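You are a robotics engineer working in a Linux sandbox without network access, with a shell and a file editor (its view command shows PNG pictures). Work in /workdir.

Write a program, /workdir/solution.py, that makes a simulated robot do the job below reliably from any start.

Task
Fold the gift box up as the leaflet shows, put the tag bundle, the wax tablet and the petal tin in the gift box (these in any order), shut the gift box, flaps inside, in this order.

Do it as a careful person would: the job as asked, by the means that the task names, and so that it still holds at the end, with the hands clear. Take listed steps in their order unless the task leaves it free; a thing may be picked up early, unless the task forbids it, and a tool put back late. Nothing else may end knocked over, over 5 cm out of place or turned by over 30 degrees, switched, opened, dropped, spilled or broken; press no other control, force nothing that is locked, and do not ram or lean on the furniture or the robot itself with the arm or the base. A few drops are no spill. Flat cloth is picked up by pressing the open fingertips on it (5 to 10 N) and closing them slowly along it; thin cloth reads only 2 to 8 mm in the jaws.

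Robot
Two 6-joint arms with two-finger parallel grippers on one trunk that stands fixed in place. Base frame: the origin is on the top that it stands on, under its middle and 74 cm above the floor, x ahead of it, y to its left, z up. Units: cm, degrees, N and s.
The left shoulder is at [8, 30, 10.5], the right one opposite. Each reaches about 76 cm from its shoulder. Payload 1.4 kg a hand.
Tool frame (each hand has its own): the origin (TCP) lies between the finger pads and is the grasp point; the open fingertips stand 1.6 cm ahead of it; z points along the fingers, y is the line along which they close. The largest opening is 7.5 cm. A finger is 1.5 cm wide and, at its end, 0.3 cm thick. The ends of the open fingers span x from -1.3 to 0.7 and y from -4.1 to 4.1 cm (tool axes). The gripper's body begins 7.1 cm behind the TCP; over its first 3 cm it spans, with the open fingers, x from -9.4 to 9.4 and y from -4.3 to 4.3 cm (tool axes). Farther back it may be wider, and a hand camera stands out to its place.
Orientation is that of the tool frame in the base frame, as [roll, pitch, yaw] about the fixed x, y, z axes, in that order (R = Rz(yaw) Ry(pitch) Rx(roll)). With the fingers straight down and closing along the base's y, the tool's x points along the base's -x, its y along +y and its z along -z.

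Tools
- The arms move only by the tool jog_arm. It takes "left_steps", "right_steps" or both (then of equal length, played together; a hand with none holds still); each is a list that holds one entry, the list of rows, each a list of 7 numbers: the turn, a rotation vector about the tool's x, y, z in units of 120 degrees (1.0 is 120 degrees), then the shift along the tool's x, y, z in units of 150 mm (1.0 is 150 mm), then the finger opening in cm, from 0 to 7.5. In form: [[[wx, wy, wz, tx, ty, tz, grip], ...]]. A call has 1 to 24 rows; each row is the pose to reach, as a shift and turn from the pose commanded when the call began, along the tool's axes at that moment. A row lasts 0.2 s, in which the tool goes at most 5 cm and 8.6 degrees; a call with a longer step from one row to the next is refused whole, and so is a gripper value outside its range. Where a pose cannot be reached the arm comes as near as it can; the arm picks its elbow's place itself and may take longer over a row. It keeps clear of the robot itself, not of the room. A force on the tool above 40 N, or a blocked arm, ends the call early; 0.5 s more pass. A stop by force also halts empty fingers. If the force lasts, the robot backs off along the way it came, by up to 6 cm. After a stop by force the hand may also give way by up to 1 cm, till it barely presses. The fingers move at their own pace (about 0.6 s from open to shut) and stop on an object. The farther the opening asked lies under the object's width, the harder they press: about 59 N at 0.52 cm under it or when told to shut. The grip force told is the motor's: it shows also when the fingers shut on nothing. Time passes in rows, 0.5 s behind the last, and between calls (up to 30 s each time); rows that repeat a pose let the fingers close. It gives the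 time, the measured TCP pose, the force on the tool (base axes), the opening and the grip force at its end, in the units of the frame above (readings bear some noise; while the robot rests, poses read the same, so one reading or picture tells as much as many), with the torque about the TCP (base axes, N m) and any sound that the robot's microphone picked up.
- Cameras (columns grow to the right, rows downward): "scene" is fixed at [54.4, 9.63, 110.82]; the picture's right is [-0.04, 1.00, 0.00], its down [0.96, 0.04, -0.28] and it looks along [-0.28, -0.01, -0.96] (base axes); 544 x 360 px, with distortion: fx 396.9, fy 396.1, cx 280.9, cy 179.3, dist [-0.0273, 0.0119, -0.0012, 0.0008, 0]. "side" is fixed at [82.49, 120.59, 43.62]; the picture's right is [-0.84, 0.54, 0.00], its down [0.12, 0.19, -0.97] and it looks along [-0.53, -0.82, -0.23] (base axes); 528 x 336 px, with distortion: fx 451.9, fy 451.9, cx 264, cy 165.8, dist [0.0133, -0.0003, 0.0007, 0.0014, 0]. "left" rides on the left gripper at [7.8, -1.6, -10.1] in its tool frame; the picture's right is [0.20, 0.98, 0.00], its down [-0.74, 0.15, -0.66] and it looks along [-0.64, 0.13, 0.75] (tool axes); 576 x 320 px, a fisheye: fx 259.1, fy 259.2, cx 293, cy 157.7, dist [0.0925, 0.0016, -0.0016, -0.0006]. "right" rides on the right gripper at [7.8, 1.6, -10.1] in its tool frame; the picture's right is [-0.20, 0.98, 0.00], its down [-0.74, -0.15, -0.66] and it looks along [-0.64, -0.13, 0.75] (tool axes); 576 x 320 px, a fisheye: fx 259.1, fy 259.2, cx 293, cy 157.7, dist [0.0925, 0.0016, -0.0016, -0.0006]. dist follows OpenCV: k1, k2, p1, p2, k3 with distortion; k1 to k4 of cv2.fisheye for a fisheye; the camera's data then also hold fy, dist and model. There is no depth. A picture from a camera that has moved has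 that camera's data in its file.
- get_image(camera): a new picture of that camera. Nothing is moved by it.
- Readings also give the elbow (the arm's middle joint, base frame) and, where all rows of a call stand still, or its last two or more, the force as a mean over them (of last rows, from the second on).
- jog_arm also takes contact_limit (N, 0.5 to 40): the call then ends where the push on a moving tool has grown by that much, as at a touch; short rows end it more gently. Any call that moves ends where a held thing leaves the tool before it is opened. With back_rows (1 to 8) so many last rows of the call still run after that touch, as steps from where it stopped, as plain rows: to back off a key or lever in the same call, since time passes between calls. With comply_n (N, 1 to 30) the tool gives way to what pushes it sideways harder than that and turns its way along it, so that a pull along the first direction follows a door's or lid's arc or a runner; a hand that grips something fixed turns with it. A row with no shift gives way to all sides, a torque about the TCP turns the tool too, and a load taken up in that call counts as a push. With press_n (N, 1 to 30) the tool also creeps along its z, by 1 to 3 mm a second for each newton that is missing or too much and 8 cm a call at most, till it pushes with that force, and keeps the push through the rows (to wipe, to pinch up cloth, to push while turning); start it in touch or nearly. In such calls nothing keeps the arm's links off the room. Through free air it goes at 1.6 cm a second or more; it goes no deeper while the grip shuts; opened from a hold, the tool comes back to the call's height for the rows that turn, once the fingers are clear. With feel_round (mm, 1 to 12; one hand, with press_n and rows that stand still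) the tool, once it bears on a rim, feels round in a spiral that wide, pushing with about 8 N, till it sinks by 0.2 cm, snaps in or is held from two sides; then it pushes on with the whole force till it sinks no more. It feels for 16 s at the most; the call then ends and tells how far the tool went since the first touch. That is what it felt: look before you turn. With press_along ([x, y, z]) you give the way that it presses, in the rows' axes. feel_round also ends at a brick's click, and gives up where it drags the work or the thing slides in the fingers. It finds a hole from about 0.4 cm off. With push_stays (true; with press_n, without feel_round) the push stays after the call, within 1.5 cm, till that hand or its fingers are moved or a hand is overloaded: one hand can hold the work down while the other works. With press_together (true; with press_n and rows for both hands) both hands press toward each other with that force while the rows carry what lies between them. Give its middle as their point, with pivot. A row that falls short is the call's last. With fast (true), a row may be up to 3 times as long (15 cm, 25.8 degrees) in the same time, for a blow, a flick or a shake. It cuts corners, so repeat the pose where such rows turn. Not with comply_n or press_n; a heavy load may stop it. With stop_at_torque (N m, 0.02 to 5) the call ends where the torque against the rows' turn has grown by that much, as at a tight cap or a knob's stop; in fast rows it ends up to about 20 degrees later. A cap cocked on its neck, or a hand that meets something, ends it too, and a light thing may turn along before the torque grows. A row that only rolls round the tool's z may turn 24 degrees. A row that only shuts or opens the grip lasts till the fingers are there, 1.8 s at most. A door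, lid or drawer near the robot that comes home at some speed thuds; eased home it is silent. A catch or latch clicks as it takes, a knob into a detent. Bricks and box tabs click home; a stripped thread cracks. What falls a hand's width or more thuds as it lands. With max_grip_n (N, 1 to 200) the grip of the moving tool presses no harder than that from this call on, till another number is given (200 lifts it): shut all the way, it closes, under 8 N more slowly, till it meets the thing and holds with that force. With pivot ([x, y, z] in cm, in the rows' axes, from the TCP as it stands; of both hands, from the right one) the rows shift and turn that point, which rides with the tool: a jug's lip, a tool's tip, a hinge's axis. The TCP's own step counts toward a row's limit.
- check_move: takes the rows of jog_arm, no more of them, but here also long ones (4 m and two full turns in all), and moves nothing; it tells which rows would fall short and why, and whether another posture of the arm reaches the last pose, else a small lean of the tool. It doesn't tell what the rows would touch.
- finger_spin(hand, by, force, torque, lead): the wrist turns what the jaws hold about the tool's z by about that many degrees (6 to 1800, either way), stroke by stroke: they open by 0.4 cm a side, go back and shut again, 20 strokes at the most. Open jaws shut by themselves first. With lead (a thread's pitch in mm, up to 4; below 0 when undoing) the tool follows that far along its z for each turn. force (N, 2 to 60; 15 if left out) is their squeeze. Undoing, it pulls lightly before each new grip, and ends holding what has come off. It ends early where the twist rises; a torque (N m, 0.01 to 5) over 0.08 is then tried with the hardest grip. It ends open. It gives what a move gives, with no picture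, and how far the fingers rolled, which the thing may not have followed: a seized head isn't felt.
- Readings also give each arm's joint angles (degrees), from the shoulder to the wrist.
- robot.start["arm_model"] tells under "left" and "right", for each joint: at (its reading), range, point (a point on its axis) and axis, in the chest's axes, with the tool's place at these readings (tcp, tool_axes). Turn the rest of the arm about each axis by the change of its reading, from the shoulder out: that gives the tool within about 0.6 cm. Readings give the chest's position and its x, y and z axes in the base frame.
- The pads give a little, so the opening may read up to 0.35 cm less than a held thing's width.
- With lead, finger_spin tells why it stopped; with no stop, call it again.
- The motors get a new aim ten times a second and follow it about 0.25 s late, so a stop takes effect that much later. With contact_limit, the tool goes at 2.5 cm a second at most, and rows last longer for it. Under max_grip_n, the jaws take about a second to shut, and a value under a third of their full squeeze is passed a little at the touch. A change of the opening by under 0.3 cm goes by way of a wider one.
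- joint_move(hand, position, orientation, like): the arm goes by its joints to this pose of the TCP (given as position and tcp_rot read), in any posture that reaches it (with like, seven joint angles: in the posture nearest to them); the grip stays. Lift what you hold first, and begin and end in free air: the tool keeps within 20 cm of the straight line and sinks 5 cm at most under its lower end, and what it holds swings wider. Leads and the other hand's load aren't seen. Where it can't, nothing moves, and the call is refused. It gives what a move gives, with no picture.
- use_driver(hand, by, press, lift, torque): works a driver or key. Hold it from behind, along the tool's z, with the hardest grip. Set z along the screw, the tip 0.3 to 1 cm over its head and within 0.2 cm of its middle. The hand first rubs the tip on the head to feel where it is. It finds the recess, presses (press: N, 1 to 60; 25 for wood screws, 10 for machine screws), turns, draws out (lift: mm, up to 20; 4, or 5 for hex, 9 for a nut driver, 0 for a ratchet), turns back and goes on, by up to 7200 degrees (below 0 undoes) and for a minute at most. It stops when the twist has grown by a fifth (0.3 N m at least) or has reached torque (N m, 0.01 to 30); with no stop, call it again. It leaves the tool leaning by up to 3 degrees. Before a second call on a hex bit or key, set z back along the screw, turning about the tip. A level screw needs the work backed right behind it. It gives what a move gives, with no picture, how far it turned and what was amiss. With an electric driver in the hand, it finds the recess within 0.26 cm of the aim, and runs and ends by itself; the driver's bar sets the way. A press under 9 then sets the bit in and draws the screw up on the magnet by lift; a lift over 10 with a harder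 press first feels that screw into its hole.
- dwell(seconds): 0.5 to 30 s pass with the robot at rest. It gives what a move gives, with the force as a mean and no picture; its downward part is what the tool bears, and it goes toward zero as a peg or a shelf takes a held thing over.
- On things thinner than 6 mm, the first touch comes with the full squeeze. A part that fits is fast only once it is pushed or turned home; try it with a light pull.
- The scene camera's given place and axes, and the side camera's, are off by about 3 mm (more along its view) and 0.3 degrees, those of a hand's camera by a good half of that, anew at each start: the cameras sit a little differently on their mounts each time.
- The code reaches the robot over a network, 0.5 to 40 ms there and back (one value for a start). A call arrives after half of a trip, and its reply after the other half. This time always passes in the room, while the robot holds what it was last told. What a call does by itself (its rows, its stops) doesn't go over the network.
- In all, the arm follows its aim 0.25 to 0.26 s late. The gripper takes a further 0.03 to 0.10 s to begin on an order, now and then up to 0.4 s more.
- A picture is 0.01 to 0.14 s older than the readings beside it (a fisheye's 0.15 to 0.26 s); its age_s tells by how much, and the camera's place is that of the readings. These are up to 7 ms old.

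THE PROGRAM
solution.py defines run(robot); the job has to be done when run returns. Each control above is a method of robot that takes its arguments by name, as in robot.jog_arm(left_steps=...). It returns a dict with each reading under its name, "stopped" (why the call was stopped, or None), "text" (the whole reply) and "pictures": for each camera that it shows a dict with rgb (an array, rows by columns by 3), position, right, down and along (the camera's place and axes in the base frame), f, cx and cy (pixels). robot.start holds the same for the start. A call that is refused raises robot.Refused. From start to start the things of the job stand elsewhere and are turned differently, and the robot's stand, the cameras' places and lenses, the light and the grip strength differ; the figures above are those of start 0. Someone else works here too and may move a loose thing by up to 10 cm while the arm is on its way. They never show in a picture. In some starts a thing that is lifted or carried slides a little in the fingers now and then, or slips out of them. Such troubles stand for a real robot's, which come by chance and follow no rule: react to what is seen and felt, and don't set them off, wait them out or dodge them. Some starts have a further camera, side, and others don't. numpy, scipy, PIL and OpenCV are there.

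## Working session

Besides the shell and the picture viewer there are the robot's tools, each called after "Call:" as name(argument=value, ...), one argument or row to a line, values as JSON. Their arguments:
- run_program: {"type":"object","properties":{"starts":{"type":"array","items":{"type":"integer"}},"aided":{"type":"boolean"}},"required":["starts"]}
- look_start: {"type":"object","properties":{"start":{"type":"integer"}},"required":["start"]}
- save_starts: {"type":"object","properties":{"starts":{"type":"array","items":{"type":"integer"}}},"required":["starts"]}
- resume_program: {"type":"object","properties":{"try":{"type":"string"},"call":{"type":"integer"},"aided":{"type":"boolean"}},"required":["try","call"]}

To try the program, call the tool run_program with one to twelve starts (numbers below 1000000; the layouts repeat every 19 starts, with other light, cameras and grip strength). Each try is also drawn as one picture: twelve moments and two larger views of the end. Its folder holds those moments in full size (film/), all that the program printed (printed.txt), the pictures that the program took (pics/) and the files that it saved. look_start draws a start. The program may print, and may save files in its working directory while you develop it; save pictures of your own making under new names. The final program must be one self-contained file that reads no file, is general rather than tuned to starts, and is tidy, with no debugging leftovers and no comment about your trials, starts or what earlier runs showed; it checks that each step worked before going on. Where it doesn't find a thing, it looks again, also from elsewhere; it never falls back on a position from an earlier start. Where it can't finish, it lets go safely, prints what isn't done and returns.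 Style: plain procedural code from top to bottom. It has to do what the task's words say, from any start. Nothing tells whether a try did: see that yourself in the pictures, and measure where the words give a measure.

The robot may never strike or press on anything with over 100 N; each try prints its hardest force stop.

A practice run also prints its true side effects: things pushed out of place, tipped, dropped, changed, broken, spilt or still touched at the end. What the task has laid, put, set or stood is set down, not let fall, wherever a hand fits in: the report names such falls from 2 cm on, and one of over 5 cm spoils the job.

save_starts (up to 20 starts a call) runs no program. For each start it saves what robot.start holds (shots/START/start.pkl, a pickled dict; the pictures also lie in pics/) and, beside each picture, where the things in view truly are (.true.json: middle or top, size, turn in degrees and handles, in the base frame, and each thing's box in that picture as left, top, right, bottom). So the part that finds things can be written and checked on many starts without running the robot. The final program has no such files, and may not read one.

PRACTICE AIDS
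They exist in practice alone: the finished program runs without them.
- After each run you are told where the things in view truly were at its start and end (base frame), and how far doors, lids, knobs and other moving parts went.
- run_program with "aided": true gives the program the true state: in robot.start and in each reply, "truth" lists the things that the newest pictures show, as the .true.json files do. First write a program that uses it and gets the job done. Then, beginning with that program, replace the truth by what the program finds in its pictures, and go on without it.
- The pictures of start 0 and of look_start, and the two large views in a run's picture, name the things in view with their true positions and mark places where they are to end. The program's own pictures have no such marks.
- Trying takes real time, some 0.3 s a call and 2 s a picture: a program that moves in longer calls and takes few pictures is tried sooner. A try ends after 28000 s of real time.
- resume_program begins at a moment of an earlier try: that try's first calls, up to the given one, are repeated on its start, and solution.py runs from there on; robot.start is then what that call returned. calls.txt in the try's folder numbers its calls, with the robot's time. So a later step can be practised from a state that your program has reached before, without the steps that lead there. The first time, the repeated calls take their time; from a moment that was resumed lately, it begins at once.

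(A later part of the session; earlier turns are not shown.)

```bash
cd /workdir; cat src/f_fold.py
```

```text
# ---------------------------------------------------------------- ways to fold
# Each of the ways_to_... yields alternatives: for the working hand and then the other, a list of (cost, path) options.

FRONT_WALL = ["inner", "top", "front", ("front ear", 1), ("front ear", -1)]


def at_box(R, place, grip=0.0, push=(0, 0, 0), step=2.0, point=TIP, **more):
    """A stop given in the box's frame."""
    return stop(WORLD["box"] @ placed(R, place, point), grip, WORLD["box"][:3, :3] @ push, step, **more)


def beside(point, shift, grip=None, **more):
    """A stop without push, shifted along the box's axes from another."""
    T = shifted(WORLD["box"][:3, :3] @ shift) @ point["pose"]
    return stop(T, point["grip"] if grip is None else grip, **more)


def nearest_first(place):
    """The hands in the order of their distance from a place."""
    return sorted(HANDS, key=lambda hand: np.linalg.norm((place - ARM[hand]["points"][0])[:2]))


def across(s, lean, pitch=0.0):
    """The fingers down and closing along the box's x, the camera toward side s, leaning to that side and pitched forward."""
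    return turn([0, 1, 0], pitch) @ facing(heading(-90 * s, 90 - lean), heading(90 * s))


def leanings(hand, place, dips=(75, 62, 50)):
    """Orientations in the box's frame round the one that comes naturally to a hand at that place."""
    away = np.asarray(place, float)[:2] - apply(inverse(WORLD["box"]), ARM[hand]["points"][0])[:2]
    azimuth = np.degrees(np.arctan2(away[1], away[0]))
    return [facing(heading(azimuth + swerve, dip), heading(azimuth + swerve, dip + 90)) @ turn(UP, roll)
            for dip in dips for swerve in (-80, -40, 0, 40, 80) for roll in (-110, -80, -45, 0, 45, 80, 110)]


def rest_stop(hand, swung=0, posture=(-15, 0, -5, 0, 0)):
    """Where a hand waits, raised and swung inward by so many degrees."""
    return stop(true_pose(hand, ARM[hand]["home"] + [swung, *posture]), ARM[hand]["grip"])


def resting(hand):
    return [(0, [rest_stop(hand)]), (0.4, [rest_stop(hand, -20)])]


def overhang(place):
    """How far a place on the box lies beyond the table's edge."""
    return apply(inverse(WORLD["table"]) @ WORLD["box"], [*place, 0])[0]


def stands_safely():
    return max(map(overhang, PANELS["floor"][3])) < 3.5


def holding(hand, places, folds):
    """Options for pressing the card on the table with the shut fingertips while the box goes through folds."""
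    flat = ["floor", "back", "lid"] if WORLD["folds"]["back"] < 10 else ["floor"]
    now, later = box_shape(touched=flat), swept(folds, flat)
    for place in places:
        if overhang(place) < -0.8:
            for R in leanings(hand, place):
                yield 0.0, [at_box(R, [*place, 7], shape=now), at_box(R, [*place, CARD + 0.1], step=1.0, shape=now),
                            at_box(R, [*place, CARD], push=-22 * UP, shape=later)]


def stages(*folds):
    """The box's folds in small steps through the given changes."""
    marks = list(itertools.accumulate(folds, lambda done, more: {**done, **more}, initial=WORLD["folds"]))[1:]
    steps = marks[:1]
    for a, b in zip(marks, marks[1:]):
        count = 1 + int(sum(abs(b[name] - a[name]) for name in b) / 21)
        steps += [{name: a[name] * (1 - t) + b[name] * t for name in b} for t in np.linspace(0, 1, count + 1)[1:]]
    return steps


def on_the_way(goal, count):
    """Poses of the box from where it stands to a goal."""
    return [WORLD["box"] @ nudge(between(WORLD["box"], goal) * t) for t in np.linspace(0, 1, count + 1)]


def ways_to_drag(goal):
    """Both hands press on the flat blank and slide it; they go a little farther, since the fingertips creep on it."""
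    options = {hand: [] for hand in HANDS}
    shape = box_shape(touched=[name for name, T in panel_poses(WORLD["folds"]).items() if T[2, 2] > 0.98])
    for hand, (x, y) in itertools.product(HANDS, ((-1, 7.5), (-4.5, 7.5), (-2, 3.5), (-15, 7.5))):
        place = [x, y * SIDE[hand], CARD]
        tips = [apply(box, place) for box in on_the_way(goal, 3)]
        tips[-1] += 0.05 * (tips[-1] - tips[0])
        push = 4 * unit(tips[-1] - tips[0]) - 10 * UP
        for R in leanings(hand, place, (85, 74, 62)):
            poses = [placed(WORLD["box"][:3, :3] @ R, tip, TIP) for tip in tips]
            path = [stop(poses[0], 0, step=1.0, shape=shape), stop(poses[0], 0, push * UP, rest=0)]
            path += [stop(T, 0, push, 0.7, insist=np.array([6, 6, 0])) for T in poses[1:] + 3 * poses[-1:]]
            path += [stop(poses[-1], 0, push * UP), stop(poses[-1], 0)]
            cost = (7.5 - y - x) / 12 + 6 * (1 + R[2, 2]) + max(0, -R[2, 0])
            options[hand].append((cost, [beside(path[0], 5 * UP), *path, beside(path[-1], 5 * UP)]))
    yield options


def ways_to_raise_side(s):
    """A fingertip goes under the side where it overhangs the table, and bends it up and well over."""
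    folds = stages({}, {("side", s): 140})
    arc = [(FLANK + 3.2 * heading(angle)[0], CARD / 2 + 3.2 * heading(angle)[1], inward, down, 0.5) for angle, inward, down in
           ((0, 0, -1), (30, 1, -2), (60, 2, -1.5), (90, 3, 0), (115, 3, 1.5), (135, 3, 4), (142, 5, 7), (110, 0, 0), (80, 0, 0))]
    way = [(15, 6, 0, 0, 2), (15, 1.6, 0, 0, 1.5), (15, -2.8, 0, 0, 1.5), (12.3, -2.8, 0, 0, 1), *arc, (11.5, 3.3, 0, 0, 1), (11.5, 7, 0, 0, 2)]
    for hand in (NEAR[s], NEAR[-s]) if overhang((3.0, 14 * s)) > 0 else ():
        options = []
        for swerve, dip in itertools.product((-40, -20, 0, 20, 40), (35, 45, 52)):
            R = facing(heading((swerve - 90) * s, dip), heading(180))
            path = [at_box(R, [4.4 + min(z, 0) * R[0, 2] / R[2, 2], y * s, z], 0, [0, -inward * s, -down], step) for y, z, inward, down, step in way]
            for point in path[4:9]:
                point.update(insist=4)
            path[10].update(rest=1, wait=30)
            options.append((abs(swerve) / 40 + abs(dip - 45) / 25, path))
        yield {hand: options, OTHER[hand]: holding(OTHER[hand], [(-1, -4 * s), (-4, -4 * s)], folds)}


def twisting(name, marks, grips, seconds):
    """Options for gripping a panel and carrying it through the folds of `marks`, holding the last but one for some seconds.
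    A grip is a cost, a place on the flat blank and the fingers' heading there."""
    folds, peak = stages(*marks), len(stages(*marks[:-1])) - 1
    poses = [WORLD["box"] @ panel_poses(each)[name] for each in folds]
    shapes = [box_shape(each, [name]) for each in folds]
    options, back, card = [], shifted([0, 0, -4.5]), (0.08, 0.6)
    now, shape = WORLD["box"] @ panel_poses(WORLD["folds"])[name], box_shape()
    for (cost, place, azimuth), flip in itertools.product(grips, (90, -90)):
        grip = placed(facing(heading(azimuth), heading(azimuth + flip)), [*place, CARD / 2], TIP)
        held = [stop(T @ grip, 0.0, step=1.0, shape=shape) for T, shape in zip(poses, shapes)]
        entry = placed(held[0]["pose"][:3, :3], apply(now @ grip, TIP), TIP)
        before = [stop(entry @ back, 4.0, shape=shape), stop(entry, 4.0, step=1.0, shape=shape, rest=1)]
        after = [dict(held[-1], grip=2.0, rest=1), dict(held[-1], pose=held[-1]["pose"] @ back, grip=2.0)]
        held[0].update(rest=2, width=card)
        held[peak].update(rest=2, width=card, wait=seconds)
        held[-1].update(rest=0)
        options.append((cost, before + held + after))
    return options


def ways_to_turn_ear(name):
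    """A hand grips the ear from above and turns it well past square; it may lean the side inward meanwhile."""
    s, end = name[1], 1 if name[0] == "front ear" else -1
    for lean, first, hand in itertools.product((0, 16), (0, 22), (NEAR[s], NEAR[-s])):
        marks = [{name: max(first, WORLD["folds"][name]), ("side", s): WORLD["folds"]["side", s] + lean}, {name: 140}, {name: 82}]
        grips = [((2 * lean + first + abs(slant)) / 100, (end * x, 11.2 * s), slant - 90 * s) for x in (8.5, 9.1) for slant in range(-45, 46, 15)]
        places = [(x, y * SIDE[hand]) for x, y in ((0, -5.5), (-3, -5.5), (-9, -5.5), (-15, -5.5), (-19, 0))]
        yield {hand: twisting(name, marks, grips, 15), OTHER[hand]: holding(OTHER[hand], places, stages(*marks))}


def ways_to_raise_front():
    """A finger slips under the overhanging front from the side and swings it upright."""
    folds = stages({}, {"front": 92})
    for hand in nearest_first(WORLD["box"][:3, 3]) if overhang((FRONT, 0)) > 0 else ():
        s, options, knuckle = SIDE[hand], [], np.array([0, 0, -1.6])
        for swerve, dip in itertools.product((0, 15, -15, 30), (30, 40)):
            R = facing(heading((swerve - 90) * s, dip), heading(180))
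            path = []
            for angle, y, force in ((-5, 13.5, 0), (-5, 8.75, 0), (0, 8.75, 0), (15, 8.75, 1), (30, 8.75, 2), (45, 8.75, 2), (60, 8.75, 2),
                                    (75, 8.75, 2), (86, 8.75, 2), (94, 8.75, 2), (60, 8.75, 0), (30, 8.75, 0), (30, 13.5, 0)):
                T = panel_poses({"front": angle})["front"]
                under = apply(T, [13.3, y * s, -np.interp(angle, [0, 45, 90], [1.7, 1.4, 0.6])])
                path.append(at_box(R, under, 0, force * T[:3, 2], 0.8 if path else 2, knuckle, **({"insist": 5} if force else {})))
            path[9].update(wait=10)
            above = at_box(R, [13.3, 13.5 * s, 8], point=knuckle)
            options.append((abs(swerve) / 60, [above, *path, above]))
        yield {hand: options, OTHER[hand]: holding(OTHER[hand], [(0.3, -4 * s), (-0.7, -4 * s)], folds)}


def ways_to_crease_top():
    """A hand grips the inner wall from above and tips it over. It pushes inward and down, so that the lower of the two creases gives."""
    for total, front in ((85, 68), (80, 65), (75, 60)):
        marks = [{"front": 86, "top": 2, "inner": 2}, {"front": 92, "top": 40, "inner": 10},
                 {"front": front, "top": total - 10, "inner": 10}, {"front": 58, "top": total / 2, "inner": 3}]
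        folds, count = stages(*marks), len(stages(*marks[:-1]))
        out = apply(panel_poses(WORLD["folds"])["inner"], [15.5, 0, 0])[0] - apply(panel_poses(folds[0])["inner"], [12.6, 0, 0])[0] - 1.3
        for hand in HANDS:
            s, options = SIDE[hand], []
            grips = [(abs(slant) / 100 + (85 - total) / 20, (12.6, y * s), 180 + slant * s) for slant in (-15, 0, 15, 30, 45) for y in (2, 5)]
            for cost, path in twisting("inner", marks, grips, 20):
                for point, fold in zip(path[2:], folds[:count]):
                    push = [np.interp(fold["front"], [75, 88], [0.5, 6]), 0, np.interp(fold["top"], [2, 30], [2, 6])]
                    point.update(push=-WORLD["box"][:3, :3] @ push, insist=2)
                entry = [beside(path[2], [out, 0, up], 6.0, step=1.0, shape=path[2]["shape"]) for up in (4.5, 0)]
                options.append((cost, [*entry, stop(path[2]["pose"], 2.0, -3 * WORLD["box"][:3, 0], 1.0, rest=1), *path[2:]]))
            yield {hand: options, OTHER[hand]: holding(OTHER[hand], [(-3, -4 * s), (-1, -4 * s), (-2, -6 * s)], folds)}


def ways_to_roll_wall():
    """One fingertip draws the inner wall over and down; the jaws then pinch both walls, and slide down them to push the tabs home."""
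    folds = stages({}, {"front": 90, "top": 70}, {"top": 90, "inner": 90})
    shape = box_shape(touched=FRONT_WALL)
    top, inner = WORLD["folds"]["top"], WORLD["folds"]["inner"]
    spots = [apply(panel_poses({"front": front, "top": top + more, "inner": inner})["inner"], [13.8, 0, 0])[::2]
             for front, more in ((WORLD["folds"]["front"], 0), (62, 3), (80, 8), (90, 20))]
    way = [(spots[0][0] + 1.2, 10, 5, 0, 0), (*spots[0] + [1.2, 0.2], 5, 0, 0), (*spots[1], 5, 1, 0), (*spots[2], 5, 2, 0), (*spots[3], 5, 3, 2),
           (2.6, min(4.9, spots[3][1]), 5, 2, 6)]
    if top + inner > 100:
        x, _, z = apply(panel_poses(WORLD["folds"])["front"], [9.6, 0, 0])
        way = [(x - 4.8, 10, WIDE, 0, 0), (x - 4.8, max(z, 1), WIDE, 0, 0), (1.5, 2.8, 7, 2, 0), (-0.4, 3.4, 7, 4, 0), (0.2, 3.9, 6.4, 4, 0)]
    way += [(2.7, 3.8, 4.6, 0, 8), (3.0, 2.8, 3.7, 0, 9), (3.6, 1.9, 3.0, 0, 9), (4.2, 1.4, 2.3, 0, 6), (4.7, 1.1, 1.7, 0, 3)]
    pinch = [(5.9, 1.2, 0.2, 0), (5.5, 1.2, 0.2, 0), (6.3, 1.2, 0.2, 0), (5.9, 1.2, 0.87, 0), (5.9, 0.7, 0.87, 12),
             (6.1, 0.5, 0.87, 18), (5.9, 0.6, 0.87, 0)]
    again = [(4.7, 1.1, 3.6, 0), (5.6, 1.1, 1.8, 0)] + pinch
    for hand in nearest_first(WORLD["box"][:3, 3]):
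        s, options = SIDE[hand], []
        for lean, y in itertools.product((0, 12, 24, 36), (0, 2)):
            R = across(s, lean)
            path = [at_box(R, [x, y * s, z], grip, [-back, 0, -down], 0.8, TIP - R[0] * grip / 2, shape=shape) for x, z, grip, back, down in way]
            for point in path[3:]:
                point.update(insist=6)
            path += [at_box(R, [x, y * s, z], grip, -down * UP, rest=1, width=(0.6, 2.2)) for x, z, grip, down in pinch]
            path += 2 * [at_box(R, [x, y * s, z], grip, -down * UP, rest=1, unless=2) for x, z, grip, down in again]
            path += [at_box(R, [5.9, y * s, 1.3], 3.0, rest=1, shape=shape), at_box(R, [5.9, y * s, 9], 3.0)]
            options.append((lean / 100 + y / 10, path))
        yield {hand: options, OTHER[hand]: holding(OTHER[hand], [(-3, -2 * s), (-3, -5 * s), (-1.5, -5 * s)], folds)}


def handling(motions):
    """Options for gripping the double front wall and taking the tray through a motion: a cost, and poses with a downward push."""
    shape = box_shape(touched=FRONT_WALL)
    for (cost, motion), s, lean, y in itertools.product(motions, (1, -1), (0, 15, 30, 45), (0, 4)):
        grip = placed(across(s, lean), [5.9, y * s, 2.3], TIP)
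        held = [stop(box @ grip, 0.3, -down * UP, 1.2) for box, down in motion]
        for point in (held[0], held[-1]):
            point.update(rest=2, width=(0.6, 1.5))
        before = [beside(held[0], 6 * UP, 3.0, shape=shape), beside(held[0], 0 * UP, 2.2, step=1.0, rest=1, shape=shape)]
        yield cost + lean / 100 + y / 10, before + held + [beside(held[-1], 0 * UP, 2.8, rest=2), beside(held[-1], 6 * UP, 2.8, step=1.2)]


def ways_to_carry(goal):
    boxes = on_the_way(goal, 4)
    motion = [(box, 0) for box in [boxes[0], *(shifted(0.4 * UP) @ box for box in boxes), goal]]
    for hand in nearest_first(apply(goal, [FRONT, 0, 0])):
        yield {hand: handling([(0, motion)]), OTHER[hand]: resting(OTHER[hand])}


def ways_to_raise_back():
    """The tray is tipped over on its back wall, which the table holds flat, and comes back far enough ahead for the rising lid to clear the mast."""
    motions, clear = [], np.clip(32 + inverse(WORLD["box"])[0, 3], 0, 3.5) * np.repeat([0, 1, 0], [6, 4, 1])
    for top, ahead in itertools.product((90, 80, 70), (0, 3, 6)):
        angles = top * np.array([0, 0.15, 0.35, 0.55, 0.8, 1, 0.8, 0.55, 0.35, 0.15, 0])
        motion = [(WORLD["box"] @ shifted([x, 0, 0]) @ about([-FRONT, 0, CARD / 2], [0, -1, 0], angle), down)
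                  for x, angle, down in zip(np.maximum(ahead * angles / 90, clear), angles, (0, 6, 10, 10, 10, 10, 1, 0, 0, 0, 0))]
        motions.append(((90 - top) / 12 + ahead / 10, motion))
    for hand in HANDS:
        options = list(handling(motions))
        for _, path in options:
            path[7].update(rest=1, wait=30)
        yield {hand: options, OTHER[hand]: resting(OTHER[hand])}


def floor_places(y):
    return [(3, y), (0.5, y), (-2.5, y)]


def ways_to_turn_wing(s):
    """A hand grips the wing from the flap's end and turns it as far as it goes."""
    name = ("wing", s)
    for hand in nearest_first(apply(WORLD["box"], [-18, 10 * s, 0])):
        options = []
        for first in (20, 32):
            marks = [{name: max(first, WORLD["folds"][name])}, {name: 143}, {name: 88}]
            options += twisting(name, marks, [(first / 100, (-18, 10.9 * s), -slant * s) for slant in (8, 15, 21, 26)], 30)
        yield {hand: options, OTHER[hand]: holding(OTHER[hand], floor_places(-3 * s), stages(*marks))}


def ways_to_turn_flap():
    """A hand grips the flap by its edge and turns it over while it lowers the lid."""
    back, lid = WORLD["folds"]["back"], WORLD["folds"]["lid"]
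    for share, hand in itertools.product((0.75, 0.5, 0.25), nearest_first(apply(WORLD["box"], [-18, 0, 0]))):
        marks = [{"flap": max(20, WORLD["folds"]["flap"])}, {"flap": 126, "back": back * share, "lid": lid * share},
                 {"flap": 72, "back": back * 0.9, "lid": lid}]
        grips = [(abs(slant) / 100 + abs(y) / 20 + 1.5 - 2 * share, (-23.2, y), slant) for slant in range(-45, 46, 15) for y in (-4, 0, 4)]
        yield {hand: twisting("flap", marks, grips, 8), OTHER[hand]: holding(OTHER[hand], floor_places(3) + floor_places(-3), stages(*marks))}


# Shutting, row by row. The hand on the lid: the back wall's and the lid's angle, its opening, its push ahead and down.
# The hand in front: its place ahead and up, its push back and down. Last, what is done at that stop.
PLOUGHING = [(50, 0, 0, 0.5, 0, 6.6, 2.7, 0.5, 0, {"rest": 0}),
             (65, 1, 0, 1, 1, 6.6, 2.7, 1, 0, {"insist": 2}),
             (78, 2, 0.8, 2, 1.5, 6.6, 2.7, 1.5, 0, {"insist": 2}),
             (90, 4, 1.6, 3, 2, 6.6, 2.7, 2.5, 0, {"insist": 3}),
             (90, 14, 2.4, 4.5, 2.5, 6.6, 2.7, 4, 0, {"insist": 4}),
             (90, 28, 3.2, 4.5, 3.5, 6.6, 2.7, 4, 0, {"insist": 5}),
             (90, 45, 4.2, 4.5, 4, 6.6, 2.7, 4, 0, {"insist": 5}),
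             (90, 55, 5.5, 4.5, 4, 6.6, 2.7, 4, 0, {"insist": 5}),
             (90, 60, 6.8, 4, 4, 6.6, 2.7, 4, 0, {"insist": 5}),
             (90, 60, 6.8, 0.5, 4, 6.6, 2.7, 0, 0, {}),
             (90, 60, 6.6, 0.5, 4, 9, 3.5, 0, 0, {}),
             (90, 60, 6.6, 0.5, 4, 9, 9, 0, 0, {"insist": 3})]
TUCKING = [(90, 60, 6.6, 0.5, 4, 8.5, 6.3, 0, 0, {"insist": 3}),
           (90, 60, 6.6, 0.5, 4, 6.6, 6.3, 0, 0, {"insist": 3}),
           (90, 60, 6.6, 1.5, 4, 5.4, 6.2, 3, 0, {"insist": 3}),
           (90, 62, 6.6, 3, 5, 4.4, 5.8, 5, 0, {"insist": 3}),
           (90, 68, 6.6, 3, 7, 4.5, 4.8, 5, 1, {"insist": 3}),
           (90, 76, 6.6, 3, 12, 4.6, 4.7, 5, 1, {"insist": 3}),
           (90, 84, 6.6, 3, 17, 4.8, 4.7, 4, 1, {"insist": 3}),
           (90, 88, 6.6, 3, 19, 5.0, 4.8, 3, 0, {"insist": 3}),
           (90, 88, 6.6, 3, 7, 5.0, 4.8, 3, 0, {}),
           (90, 88, 6.6, 0.5, 6, 7.5, 5.5, 0, 0, {}),
           (90, 88, 6.6, 0.5, 5, 9, 9, 0, 0, {"rest": 2})]
LIFTING = [(90, 56, 6.6, 0.5, 0, 9, 9, 0, 0, {"rest": 2})]
PRESSING = [(90, 92, 6.6, 0.5, 12, 9, 9, 0, 0, {"rest": 1, "wait": 30}),
            (90, 92, 6.6, 0, 0, 9, 9, 0, 0, {}),
            (84, 75, 7.5, 0, 0, 9, 9, 0, 0, {})]


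def on_lid(stance, back, lid, along, off, grip=0.0, push=(0, 0, 0), **more):
    R = across(*stance, -np.interp(back + lid, [45, 80, 150, 180], [52, 33, 33, 13]))
    spot = apply(panel_poses({"back": back, "lid": lid})["lid"], [-10.55 - along, 0, -off])
    return at_box(R, spot, grip, push, 0.8, TIP + [0, np.sign(R[0, 1]) * (grip / 2 + 0.15), 0], stance=stance, **more)


def lid_path(stance, rows, bent=0.0):
    """One fingertip ploughs the lid over till the other stands behind the back wall.
    A lid that is soft from being bent is pushed near its crease, so that the back wall rises first."""
    return [on_lid(stance, back, max(lid, min(60, bent + lid / 4)), np.interp(lid, [28, 60], [np.interp(bent, [8, 30], [6, 1.5]), 6]), 0,
                   grip, [ahead, 0, -down], **more) for back, lid, grip, ahead, down, *_, more in rows]


def in_front(stance, x, z, back=0.0, down=0.0):
    return at_box(across(*stance, 22), [x, 0, z], 0, [-back, 0, -down], 1.0, stance=stance)


def front_path(stance, rows):
    return [in_front(stance, *row[5:9]) for row in rows]


def ways_to_shut():
    """One hand brings the lid over, while the other backs the front wall, tucks the flap in and presses the lid home."""
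    back, lid = WORLD["folds"]["back"], WORLD["folds"]["lid"]
    rows = [(max(back, first), *row) for first, *row in PLOUGHING] + TUCKING + PRESSING
    behind, ahead = [], []
    for stance in itertools.product((1, -1), (0, 15, 30)):
        path = [on_lid(stance, back, lid, along, off) for along, off in ((13, 3.5), (12, 3.5), (11, 3.3), (8, 1.5))] + lid_path(stance, rows, lid)
        path[0].update(shape=box_shape())
        behind.append((stance[1] / 40, path))
        ahead.append((stance[1] / 40, [in_front(stance, x, z) for x, z in ((9, 8), (8, 2.7), (6.6, 2.7), (6.6, 2.7))] + front_path(stance, rows)))
    for hand in nearest_first(apply(WORLD["box"], [-18, 0, 0])) if stands_safely() else ():
        yield {hand: behind, OTHER[hand]: ahead}


def ways_to_put(name, goals):
    """A hand grips a thing across its width, carries it round its own base, no higher than it must, and sets it down at one of the goals."""
    start, (length, width, _), shape = WORLD["things"][name], THINGS[name], box_shape(touched=["floor"])
    for hand in nearest_first(start[:3, 3]):
        base, options = complex(*ARM[hand]["points"][0][:2]), []

        def polar(T):
            away = complex(*T[:2, 3]) - base
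            return np.array([abs(away), np.angle(away, deg=True), (yaw_of(T) - np.angle(away, deg=True)) % 360])

        for (cost, goal), flip, end, lean in itertools.product(goals, range(0, 360, 180 if length > width else 45), (0, 180), (0, 15, -12, 30, -24, 45)):
            first, last = start @ on_table(0, 0, flip), goal @ on_table(0, 0, end)
            way = [on_table(base.real, base.imag, swung) @ on_table(radius, 0, rolled) for radius, swung, rolled in np.linspace(polar(first), polar(last), 9)]
            above = [shifted(np.interp(shape[0].query(T[:3, 3] + HEIGHT * UP)[0], [9, 13], [5.3, 2.6]) * UP) @ T for T in way]
            R = facing(heading(180, 90 - lean), heading(0))
            grip = placed(R, [0, 0, 0.4 + 0.6 * abs(R[2, 2]) + 0.8 * abs(R[2, 0])], [-0.25, 0, 1.0])
            tight, gripped = width - 1.2, {"rest": 2, "width": (width - 0.6, width + 0.4)}
            path = [stop(shifted(6 * UP) @ first @ grip, WIDE, thing=name), stop(first @ grip, min(WIDE, width + 2.5), step=1.0, rest=1),
                    dict(stop(first @ grip, tight, **gripped), rest=7), *(stop(T @ grip, tight, load=T) for T in above),
                    stop(shifted(0.8 * UP) @ last @ grip, tight, step=1.0), stop(last @ grip, tight, -2 * UP, 0.4, **gripped),
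                    stop(last @ grip, width + 0.5, rest=2), stop(shifted(7 * UP) @ last @ grip, width + 0.5, step=1.0)]
            path[-5].update(gripped)
            options.append((cost + abs(lean) / 50 + np.abs(polar(first) - polar(last))[2] / 600, [dict(point, shape=shape) for point in path]))
        yield {hand: options, OTHER[hand]: resting(OTHER[hand])}


def ways_to_slide(name, goals):
    """The shut fingertips press lightly on a thing's middle, or else on its leading rim, and draw it along the table to one of the goals."""
    start, shape = WORLD["things"][name], box_shape()
    for hand in nearest_first(start[:3, 3]):
        options = []
        for (cost, goal), share, R in itertools.product(goals, (0, 1), leanings(hand, apply(inverse(WORLD["box"]), start[:3, 3]), (115, 100, 80, 60))):
            way = unit((goal - start)[:3, 3])
            rim = max(apply(start, filling(name)[:, :3] + 0.9 * UP), key=lambda spot: spot @ way - abs(np.cross(spot - start[:3, 3], way)[2]) / 2)
            touch = placed(WORLD["box"][:3, :3] @ R, share * rim + (1 - share) * apply(start, THINGS[name][2] * UP) - 0.4 * way, TIP)
            drawn = [stop(T @ inverse(start) @ touch, 0, 2.5 * way - 7 * UP, 0.7, load=T) for T in np.linspace(start, goal, 4)[1:]]
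            path = [stop(touch, 0, step=1.0), stop(touch, 0, -7 * UP, rest=0), *drawn, dict(drawn[-1], push=-7 * UP, rest=1), stop(drawn[-1]["pose"], 0)]
            options.append((cost + share, [dict(point, shape=shape) for point in [beside(path[0], 5 * UP, thing=name), *path, beside(path[-1], 5 * UP)]]))
        yield {hand: options, OTHER[hand]: resting(OTHER[hand])}
```

```bash
cd /workdir; cat src/d_plan.py src/e_track.py
```

```text
# ---------------------------------------------------------------- keeping clear

EASY, IMPOSSIBLE = 2.2, 10.0  # costs of plans
SWEEP = np.array([1, 1, 1, 0.7, 0.6, 0.4])  # how far a degree of each joint takes the hand, as against the first

# Balls (x, y, z, radius) that fill a finger (y from its pad outward) and the rest of a hand, in the tool's frame.
FINGER = np.array([[-0.1, 0.2, 1.1, 0.5], [-0.6, 0.3, -0.2, 0.8], [-0.5, 0.5, -1.8, 1.0], [-2.2, 0.5, -1.9, 1.0],
                   [-0.8, 1.0, -4.2, 1.4], [-3.6, 0.9, -3.8, 1.3], [-6.0, 0.7, -5.1, 1.3], [-8.5, 0.5, -5.9, 1.2],
                   [-1.0, 0.6, -6.3, 1.6]])
PALM = np.array([[-0.6, -3, -8, 1.5], [-0.6, 3, -8, 1.5], [-0.6, 0, -8, 1.5], [-8, -3, -8, 1.5], [-8, 3, -8, 1.5],
                 [-8, 0, -8.3, 1.8], [-4.4, -3, -8, 1.5], [-4.4, 3, -8, 1.5], [-4.4, 0, -10.5, 3], [-4.4, 0, -13.5, 3],
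                 [-4.4, 0, -16.7, 3.6], [1, 0, -11.3, 0.9], [3.2, 0, -11.3, 1.1], [5.5, 0, -11.3, 1.3]])
MAST = np.array([[0, 0, 1.5, 4.7], [0, 0, 6, 3.2]] + [[-0.243 * z, 0, 8 + z, 1.5] for z in range(2, 50, 3)])
# Balls that fill the shoulder, upper arm, forearm and wrist in the square posture, from the arm's foot.
LINKS = [np.array([[x, 0, z, radius] for x, z, radius in balls]) for balls in (
    [(2, 10, 4.2)], [(2, z, 3.5) for z in (16, 21, 26, 31)],
    [(2, 37, 4.5), (3, 42.5, 5.4), (7, 43, 4), (11, 43, 3.5), (15, 43, 3.5), (19, 43, 3.5), (23, 43, 4), (26.5, 43, 4.3)],
    [(30.5, 38, 3.6), (30.5, 35.5, 3.3), (33.8, 35.5, 3.7)])]


def carried(T, balls):
    centres = apply(T, balls[..., :3])
    return np.concatenate([centres, np.broadcast_to(balls[..., 3:], centres.shape[:-1] + (1,))], -1)


def hand_balls(hand, grip):
    """The fingers' balls, from the tips back and in pairs, then the rest of the hand's."""
    fingers = np.stack([FINGER, FINGER * [1, -1, 1, 1]], 1).reshape(-1, 4)
    shut = np.vstack([fingers, PALM, [8.25, -1.9 * SIDE[hand], -10.8, 1.7]])
    outward = np.zeros_like(shut)
    outward[:len(fingers), 1] = np.sign(fingers[:, 1]) / 2
    return shut + np.multiply.outer(grip, outward)


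def arm_balls(hand, q, grip, truly=True):
    """Balls that fill the hand and then the arm, where they truly are or where the motors think they are."""
    links, foot = link_motions(hand, q + truly * unseen(hand, q)), np.r_[ARM[hand]["points"][0, :2], 0, 0]
    balls = np.concatenate([carried(links[-1] @ ARM[hand]["tool"], hand_balls(hand, grip))]
                           + [carried(T, own + foot) for T, own in zip(links, LINKS)], -2)
    return balls + truly * np.r_[ARM[hand]["shift"], 0]


HAND = 2 * len(FINGER) + len(PALM) + 1
# How much larger each of an arm's balls is taken to be when the robot keeps clear of itself.
SHYNESS = np.repeat([0, 0.7, 0, -0.5, 0.3, -0.7, -0.9, -0.5, -1.5], [12, 6, 10, 4, 1, 1, 4, 5, 6])


def gap(a, b):
    """The least distance between two sets of balls."""
    a, b = np.reshape(a, (-1, 4)), np.reshape(b, (-1, 4))
    return (cdist(a[:, :3], b[:, :3]) - a[:, 3:] - b[:, 3]).min(initial=99.0)


def plates():
    """Balls that fill the arms' feet and the plates that they stand on."""
    return [[*(ARM[hand]["points"][0][:2] + [0, y]), 3, 3.1] for hand in HANDS for y in np.linspace(-7.3, 7.3, 5)]


def self_gap(hand, q, grip):
    """The least gap between an arm and the rest of the robot."""
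    balls = arm_balls(hand, np.atleast_2d(q), grip, False)
    balls[..., 3] += SHYNESS
    own = np.linalg.norm(balls[:, :HAND, None, :3] - balls[:, None, HAND:HAND + 10, :3], axis=3)
    return min(gap(balls, MAST), gap(balls[:, :HAND], plates()), (own - balls[:, :HAND, None, 3] - balls[:, None, HAND:HAND + 10, 3]).min())


def box_points(box, folds):
    """Points all over the card, panel by panel."""
    poses = panel_poses(folds)
    return {name: apply(box @ poses[name], GRIDS[name]) for name in PANELS}


def box_shape(changes=None, touched=(), box=None):
    """The box, with some folds changed, as an obstacle: all of it for a hand, less the touched panels for its fingers."""
    points = box_points(WORLD["box"] if box is None else box, {**WORLD["folds"], **(changes or {})})
    untouched = [points[name] for name in points if name not in touched]
    return cKDTree(np.vstack(list(points.values()))), np.vstack(untouched + [-99 * UP])


def swept(folds, touched=()):
    """The shape that the box sweeps on its way through folds."""
    shapes = [box_shape(each, touched) for each in folds]
    return cKDTree(np.unique(np.vstack([tree.data for tree, _ in shapes]), axis=0)), np.unique(np.vstack([rest for _, rest in shapes]), axis=0)


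def finger_gap(T, grip, points):
    x, y, z = apply(inverse(T), points).T
    y = np.abs(y) - grip / 2
    thickness = np.minimum(0.76 - 0.29 * z, 2.2)
    slope = 0.75 * (z - np.interp(x, [-9.4, -6, -4, -2, -0.7, 0.7], [-5, -3.9, -2.4, 0, 1.6, 3.4]))
    return np.max([-y, y - thickness, x - 0.6, -9.4 - x, z - 1.6, -7.1 - z, slope], axis=0).min()


def filling(name):
    """Balls that fill a thing, in its own frame."""
    length, width, height = THINGS[name]
    spots = [(x, y) for x in np.linspace(-1, 1, 5) * (length / 2 - 0.9) for y in np.linspace(-1, 1, 3) * (width / 2 - 0.9)]
    return np.array([[x, y, height - 0.9, 1.0] for x, y in spots if length > width or np.hypot(x, y) < width / 2 - 0.6])


def box_gap(shape, balls):
    return min(9, (shape[0].query(balls[:, :3], distance_upper_bound=9)[0] - balls[:, 3]).min())


def margins(hand, path, qs):
    """How much room a path leaves to each kind of obstacle, in units of what is just comfortable; the quick checks come first."""
    grip, thing = np.array([point["grip"] for point in path]), path[0].get("thing")
    yield "joints", min(room(hand, qs).min() - 2, 100 - np.abs(np.diff(qs, axis=0)).max(initial=0)) / 8
    balls = arm_balls(hand, qs, grip)
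    ahead, aside, height = np.moveaxis(apply(inverse(WORLD["table"]), balls[..., :3]), -1, 0)
    yield "table", (np.maximum(ahead, height) - balls[..., 3])[:, 4:HAND].min() / 0.7
    behind, right, left = WORLD["bounds"]
    yield "walls", (np.min([ahead + height / 2 - behind, aside - right, left - aside], axis=0) - balls[..., 3]).min()
    told = qs + lag_for(hand, qs, [point["push"] for point in path])
    yield "lag", room(hand, told).min() / 2
    yield "itself", (self_gap(hand, told, np.maximum(grip, np.r_[0, grip[:-1]])) - 1.3) / 1.5
    others = np.vstack([plates()[2::5], *(carried(T, filling(name)) for name, T in WORLD["things"].items() if name != thing)])
    yield "things", gap(balls[:, :HAND], others) / 0.8
    shaped = [(point, own[len(FINGER) * 2:]) for point, own in zip(path, balls) if "shape" in point]
    yield "palm", min([box_gap(point["shape"], own) for point, own in shaped] + [9])
    yield "fingers", min([finger_gap(point["pose"], point["grip"], point["shape"][1]) for point, _ in shaped] + [9]) / 0.4
    loads = [(point["shape"], carried(point["load"], filling(thing))) for point in path if "load" in point]
    yield "load", min([min(box_gap(shape, load), gap(load, [*MAST, *others]) / 4) for shape, load in loads] + [9]) / 0.3


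def strain(margin):
    return np.exp(-max(margin, -3)) + (np.exp(-10 * margin) if margin > 0 else IMPOSSIBLE + 2)


def path_joints(hand, path):
    return joints_for(hand, np.array([point["pose"] for point in path]))


def is_near(T, point):
    D = T - point["pose"]
    return np.linalg.norm(D[:3, 3]) < 2.5 and np.linalg.norm(D[:3, :3]) < 0.25


def shortlist(hand, options, count):
    """The best few of the possible (cost, path) options, with what they cost once their lack of room is counted.
    One that begins where the hand is counts as cheaper, and one like a try that has failed as dearer."""
    best, marks = [], [(-1, aimed(hand))] + [(0.5, WORLD["box"] @ T) for T in ARM[hand]["failed"]]
    options = [(cost + sum(more for more, T in marks if len(path) > 1 and is_near(T, path[0])), path) for cost, path in options]
    for cost, path in sorted(options, key=lambda option: option[0]):
        limit = best[-1][0] if len(best) == count else IMPOSSIBLE
        if cost > limit:
            break
        for _, margin in margins(hand, path, path_joints(hand, path)):
            cost += strain(margin)
            if cost > limit:
                break
        else:
            best = sorted(best + [(cost, path)], key=lambda option: option[0])[:count]
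    return best


def both_ways(hand, path):
    """An arm's balls at each stop of a path: where they truly are, and where the motors are told to be."""
    qs, grip = path_joints(hand, path), np.array([point["grip"] for point in path])
    return np.array([arm_balls(hand, qs, grip), arm_balls(hand, qs + lag_for(hand, qs, [point["push"] for point in path]), grip, False)])


def arms_gap(first, second):
    """The least gap between two arms; paths of the same length are run side by side."""
    if first.shape == second.shape:
        return min(gap(a, b) for a, b in zip(np.concatenate(first), np.concatenate(second)))
    return min(gap(a, b) for a, b in zip(first, second))


def choose(options):
    """The pair of paths, one of each hand's options, that leaves most room, and its cost."""
    lists, best = [], (np.inf, None)
    for hand, count in zip(options, (24, 150)):
        lists.append([(cost, path, both_ways(hand, path)) for cost, path in shortlist(hand, options[hand], count)])
        if not lists[-1]:
            return best
    for first, second in sorted(itertools.product(*lists), key=lambda pair: pair[0][0] + pair[1][0]):
        if first[0] + second[0] > best[0] - 0.1:
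            break
        cost = first[0] + second[0] + strain((arms_gap(first[2], second[2]) - 1) / 2)
        if cost < best[0]:
            best = (cost, dict(zip(options, (first[1], second[1]))))
    return best


def cheapest(plans):
    """The first easy one of the (cost, plan) pairs, or else the best."""
    best = (np.inf, None)
    for count, plan in enumerate(plans):
        best = min(best, plan, key=lambda option: option[0])
        if best[0] < min(EASY + 0.15 * count, IMPOSSIBLE):
            break
    return best


def detours(first, last, is_free):
    """Ways between two postures: free ways are grown from both, and each new one is joined to the nearest from the other end."""
    chance, trees = np.random.default_rng(0), {1: [[first]], -1: [[last]]}

    def nearest(end, q):
        return min(trees[end], key=lambda way: np.linalg.norm((way[-1] - q) * SWEEP) + 5 * len(way))

    for end in 500 * [1, -1]:
        q = first + (last - first) * chance.random() + chance.normal([0, -8, -5, 0, 0, 0], [15, 15, 20, 20, 15, 25])
        way = nearest(end, q)
        q += (way[-1] - q) * chance.uniform(0, 0.8)
        if is_free([way[-1], q]):
            trees[end].append(way + [q])
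            yield (way + [q] + nearest(-end, q)[::-1])[::end]


def reach(hand, goal, limit=IMPOSSIBLE):
    """Swing a hand through free air to a stop, by the shortest way found that keeps clear, if that costs less than the limit."""
    first, last, grip = ARM[hand]["aim"], joints_for(hand, goal["pose"]), max(goal["grip"], ARM[hand]["grip"])
    if np.abs(first - last).max() < 0.5 and goal["grip"] == ARM[hand]["grip"]:
        return True
    other, shape, chance = both_ways(OTHER[hand], [here(OTHER[hand])]), box_shape(), np.random.default_rng(0)

    def leeway(qs):
        path = [stop(T, grip, shape=shape) for T in true_pose(hand, qs)]
        for name, margin in margins(hand, path, qs):
            yield margin / {"joints": 1, "walls": 1, "fingers": 4}.get(name, 2)
        yield (arms_gap(both_ways(hand, path), other) - 1) / 2

    def cost_of(way, most=IMPOSSIBLE):
        qs = np.vstack([np.linspace(a, b, 2 + int(np.abs((b - a) * SWEEP).max() / 4)) for a, b in zip(way, way[1:])])
        cost = len(qs) / 80
        for margin, allowance in zip(leeway(qs), allowances):
            cost += strain(margin + allowance)
            if cost > most:
                break
        return cost

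    allowances = [max(0, 0.1 - min(ends)) for ends in zip(leeway(first[None]), leeway(last[None]))]
    raised = [[joints_for(hand, shifted(height * UP) @ true_pose(hand, q)) for q in (first, last)] for height in (5, 10, 16)]
    ways = [[first, last]] + [[first, *way, last] for a, b in raised for way in ([a], [b], [a, b], [a, ARM[hand]["home"], b])]
    best = (np.inf, None)
    for count, way in enumerate(itertools.chain(ways, detours(first, last, lambda way: cost_of(way) < 5))):
        best = min(best, (cost_of(way, best[0]), way), key=lambda option: option[0])
        if best[0] < min(1.5 + count / 16, IMPOSSIBLE):
            break
    if best[0] > 4: print("   reach", hand, "%.1f" % best[0])  # DEV
    if best[0] > limit or not swing(hand, best[1][1:], goal["grip"]):
        return False
    miss = between(chain(hand, last)[0], read_pose(hand))
    if np.linalg.norm(miss[:3]) > 0.8 or np.linalg.norm(miss[3:]) > 2:
        print("   resync", hand, miss)  # DEV
        ARM[hand]["told"] = ARM[hand]["told"] @ nudge(miss)
        return follow({hand: [goal]}, rest=1)
    return True


# ---------------------------------------------------------------- keeping track of the box

FOLDS = list(PANELS)[1:]


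def fit_box(pictures, prior, spread, reaches):
    """Fit the box's pose and folds to the pictures."""
    def adopt(x):
        WORLD.update(box=on_table(*x[:3]), folds=dict(zip(FOLDS, x[3:].tolist())))

    fit_outline(pictures, adopt, box_values(), prior, spread, 0.5, reaches)


def box_values():
    return np.r_[WORLD["box"][:2, 3], yaw_of(WORLD["box"]), [WORLD["folds"][name] for name in FOLDS]]


def scan_folds(pictures, loose, guesses):
    """Find the angles of the loose folds that the pictures bear out best: from the guesses and the best of a coarse grid,
    each fold is tried at all its angles, alone and with the one before it making up for it."""
    def merit(angles):
        WORLD["folds"] = {**WORLD["folds"], **dict(zip(loose, angles))}
        seen = [(agreement(picture)[0] @ [1, -0.4], overlap(picture)) for picture in pictures]
        return np.vdot(seen, [(1, 0.02) if picture["camera"] in HANDS else (2, 0.15) for picture in pictures]) - np.abs(angles - guesses[0]).sum() / 8

    moves = dict(zip(loose, np.eye(len(loose))))
    moves = [moves[name] - moves[PANELS[name][0]] for name in loose if PANELS[name][0] in loose] + list(moves.values())
    grid = [np.r_[pair, guesses[1][2:]] for pair in itertools.product(range(0, 101, 6), repeat=2) if 1 < len(loose) < 4]
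    ends = []
    for best in guesses[:len(loose)] + sorted(grid, key=merit)[-2:]:
        for move in moves[::-1]:
            tries = [best + change * move for change in range(-120, 121, 3)]
            best = max([best] + [angles for angles in tries if np.abs((angles - 49) * move).max() < 63], key=merit)
        ends.append(best)
    merit(max(ends, key=merit))


def outline_share(pictures):
    """The share of the box's outline that is seen where it should be."""
    seen, expected = sum(agreement(picture)[1] * (1 if picture["camera"] in HANDS else 3) for picture in pictures)
    return seen / max(expected, 150)


def track_box(pictures, loose, other):
    """Find the box near where it is expected, with its loose folds at any angle. Gives the share of its outline that is seen."""
    prior, guesses = box_values(), [np.array([folds[name] for name in loose], float) for folds in (WORLD["folds"], other)]
    spread = np.r_[0.5, 0.5, 2, [30 if name in loose else 0.7 + 1.8 * (WORLD["folds"][name] > 8) for name in FOLDS]]
    for picture in pictures:
        place_camera(picture)
    fit_box(pictures, prior, spread, (24, 16, 10, 6))
    if loose:
        scan_folds(pictures, loose, guesses)
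    fit_box(pictures, prior, spread, (10, 7, 5, 3, 3))
    return outline_share(pictures)


# ---------------------------------------------------------------- finding the things

def oval(x, y, a, b):
    return [x, y] + turn(UP, np.arange(0, 360, 15))[:, :2, 0] * [a, b]


# What the things look like from above: patches of colour, the whole top first.
LOOKS = {"tag bundle": [((215, 200, 172), mirrored([(4, 2.4), (-4, 2.4)])), ((130, 52, 70), mirrored([(-1.85, 2.4), (-2.8, 2.4)])),
                        ((100, 55, 125), oval(1.85, 0.05, 1.15, 1.1)), ((190, 140, 55), oval(1.85, 0.05, 0.45, 0.45)),
                        ((70, 80, 40), oval(0.3, 0.55, 0.5, 0.25))],
         "wax tablet": [((220, 172, 68), mirrored([(3.1, 1.9), (-3.1, 1.9)])), ((65, 80, 30), mirrored([(2.4, 0), (-1.6, 0.8), (-2.6, 0.5)]))],
         "petal tin": [((215, 212, 205), oval(0, 0, 2.3, 2.3)), ((240, 230, 210), oval(0, 0, 1.9, 1.9)), ((200, 60, 80), oval(0.7, 0, 0.85, 0.85)),
                       ((175, 160, 145), oval(-0.75, 0, 0.2, 1.4))]}
TABLE_COLOUR, CARD_COLOUR = (185, 170, 142), (45, 85, 55)


def tints(rgb):
    """Two tints and the fine detail of an image, none of which changes much with the light."""
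    red, green, blue = np.moveaxis(np.log(cv2.GaussianBlur(rgb, (0, 0), 1.3) + 8), 2, 0)
    fine, coarse = (cv2.GaussianBlur(np.log(rgb.sum(2) + 24), (0, 0), size) for size in (0.8, 2.5))
    return np.dstack([red - green, blue - green, 0.1 * np.tanh((fine - coarse) / 0.08)])


def likeness(name, ground, yaw):
    """A thing from above at four pixels a cm, and a mask of it with a little of the ground."""
    image, mask = np.full((176, 176, 3), ground, np.float32), np.zeros((176, 176), np.float32)
    for colour, outline in LOOKS[name]:
        corners = [np.int32(np.round(16 * np.array(outline) @ turn(UP, -yaw)[:2, :2] + 87.5))]
        cv2.fillPoly(image, corners, colour)
        cv2.polylines(cv2.fillPoly(mask, corners, 1), corners, True, 1, 20)
    image, mask = (cv2.resize(each, (44, 44), interpolation=cv2.INTER_AREA) for each in (image, mask))
    return tints(image), np.uint8(mask > 0.5)


def match_thing(picture, name, middle, radius):
    """The best match for a thing's top near a place, on the table and not on another thing: its score, up to 1, and the thing's pose."""
    frame, grid = shifted([*middle, THINGS[name][2]]), np.arange(-radius - 5.375, radius + 5.4, 0.25)
    above = tints(from_above(picture, picture["smooth"], frame, grid, grid))
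    above += np.random.default_rng(0).normal(0, 0.02, above.shape)
    places = middle + np.stack(np.meshgrid(grid[:-43], grid[:-43]), -1) + 5.375
    allowed = np.abs((places - WORLD["table"][:2, 3]) @ WORLD["table"][:2, 0] + 21) < 25
    for other in set(WORLD["things"]) - {name}:
        allowed &= np.linalg.norm(places - WORLD["things"][other][:2, 3], axis=2) > 3.5

    def match(ground, yaw):
        image, mask = likeness(name, ground, yaw)
        scores = np.where(allowed, cv2.matchTemplate(above, image, cv2.TM_CCOEFF_NORMED, mask=mask), 0)
        return scores.max(), ground, yaw, *places.reshape(-1, 2)[scores.argmax()]

    _, ground, yaw, *_ = max(match(ground, yaw) for ground in (TABLE_COLOUR, CARD_COLOUR) for yaw in range(0, 360, 15))
    score, _, yaw, x, y = max(match(ground, yaw + change) for change in range(-10, 11, 2))
    return score, on_table(x, y, yaw)


def find_thing(pictures, name, radius):
    """Note where a thing is, if one of the pictures shows it within so many cm of where it should be."""
    middle, best = WORLD["things"].get(name, shifted([15, 0, 0]))[:2, 3], (0.6, None)
    for picture in pictures:
        if best[0] < 0.75:
            best = max(best, match_thing(picture, name, middle, radius), key=lambda match: match[0])
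    if best[1] is not None:
        WORLD["things"] = {**WORLD["things"], name: best[1]}
    return best[1] is not None


# ---------------------------------------------------------------- taking stock

# The folds that a locked front wall holds fast.
LOCKED = {"top": 78, "inner": 101, ("side", 1): 89, ("side", -1): 89, ("front ear", 1): 90, ("front ear", -1): 90}


def is_tray():
    """Only a locked front wall stays upright."""
    return WORLD["folds"]["front"] > 78


def is_inside(name):
    x, y, _ = apply(inverse(WORLD["box"]), WORLD["things"][name][:3, 3])
    return abs(x) < FRONT and abs(y) < FLANK


def move_box(box):
    """Note that the box, and what is in it, now stands there."""
    change = box @ inverse(WORLD["box"])
    WORLD["things"] = {name: change @ T if is_inside(name) else T for name, T in WORLD["things"].items()}
    WORLD["box"] = box


def find_box(pictures, loose, other):
    """Find the box as it is expected; failing that, elsewhere, then with the other folds, then folded anyhow."""
    box, folds, bent = WORLD["box"], WORLD["folds"], [name for name in loose if name in FOLDS]
    best = (0.66, box, folds)
    for turns, start, names, enough in (((-40, -20, 0, 20, 40) * ("box" in loose), folds, bent, 0.85), (range(-80, 81, 20), folds, bent, 0.8),
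                                        (range(-80, 81, 20), other, bent, 0.7), (range(-80, 81, 20), other, FOLDS, 0.7)):
        WORLD.update(box=box, folds=start)
        if turns:
            search_box(pictures, turns)
        share = track_box(pictures, names, other)
        if share < 0.85: print("   share", "%.2f" % share)  # DEV
        if share > best[0] + 0.04:
            best = (share, WORLD["box"], WORLD["folds"])
        if best[0] > enough:
            break
    if best[1] is not WORLD["box"]:
        WORLD.update(box=best[1], folds=best[2])
        track_box(pictures, [], other)
    WORLD.update(box=box, folds=best[2])
    move_box(best[1])
    if is_tray():
        WORLD["folds"] = {**WORLD["folds"], **LOCKED}
    return best[0] > 0.7


def observe(pictures, loose, other):
    """Update the box and the things from pictures, the scene's last. `loose` names what may have changed,
    and `other` the folds that the box may have instead of the expected ones. False if any of it isn't made out."""
    expected = dict(WORLD)  # DEV
    seen = find_box(pictures, loose, other)
    found = [name for name in THINGS if (name in loose or not is_inside(name)) and find_thing(pictures[(name in loose) - 1:], name, 13)]
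    seen = all([name in found or find_thing(pictures[::-1], name, 65) for name in loose if name in THINGS]) and seen
    checked(pictures, loose, expected, other, seen)  # DEV
    return seen
```

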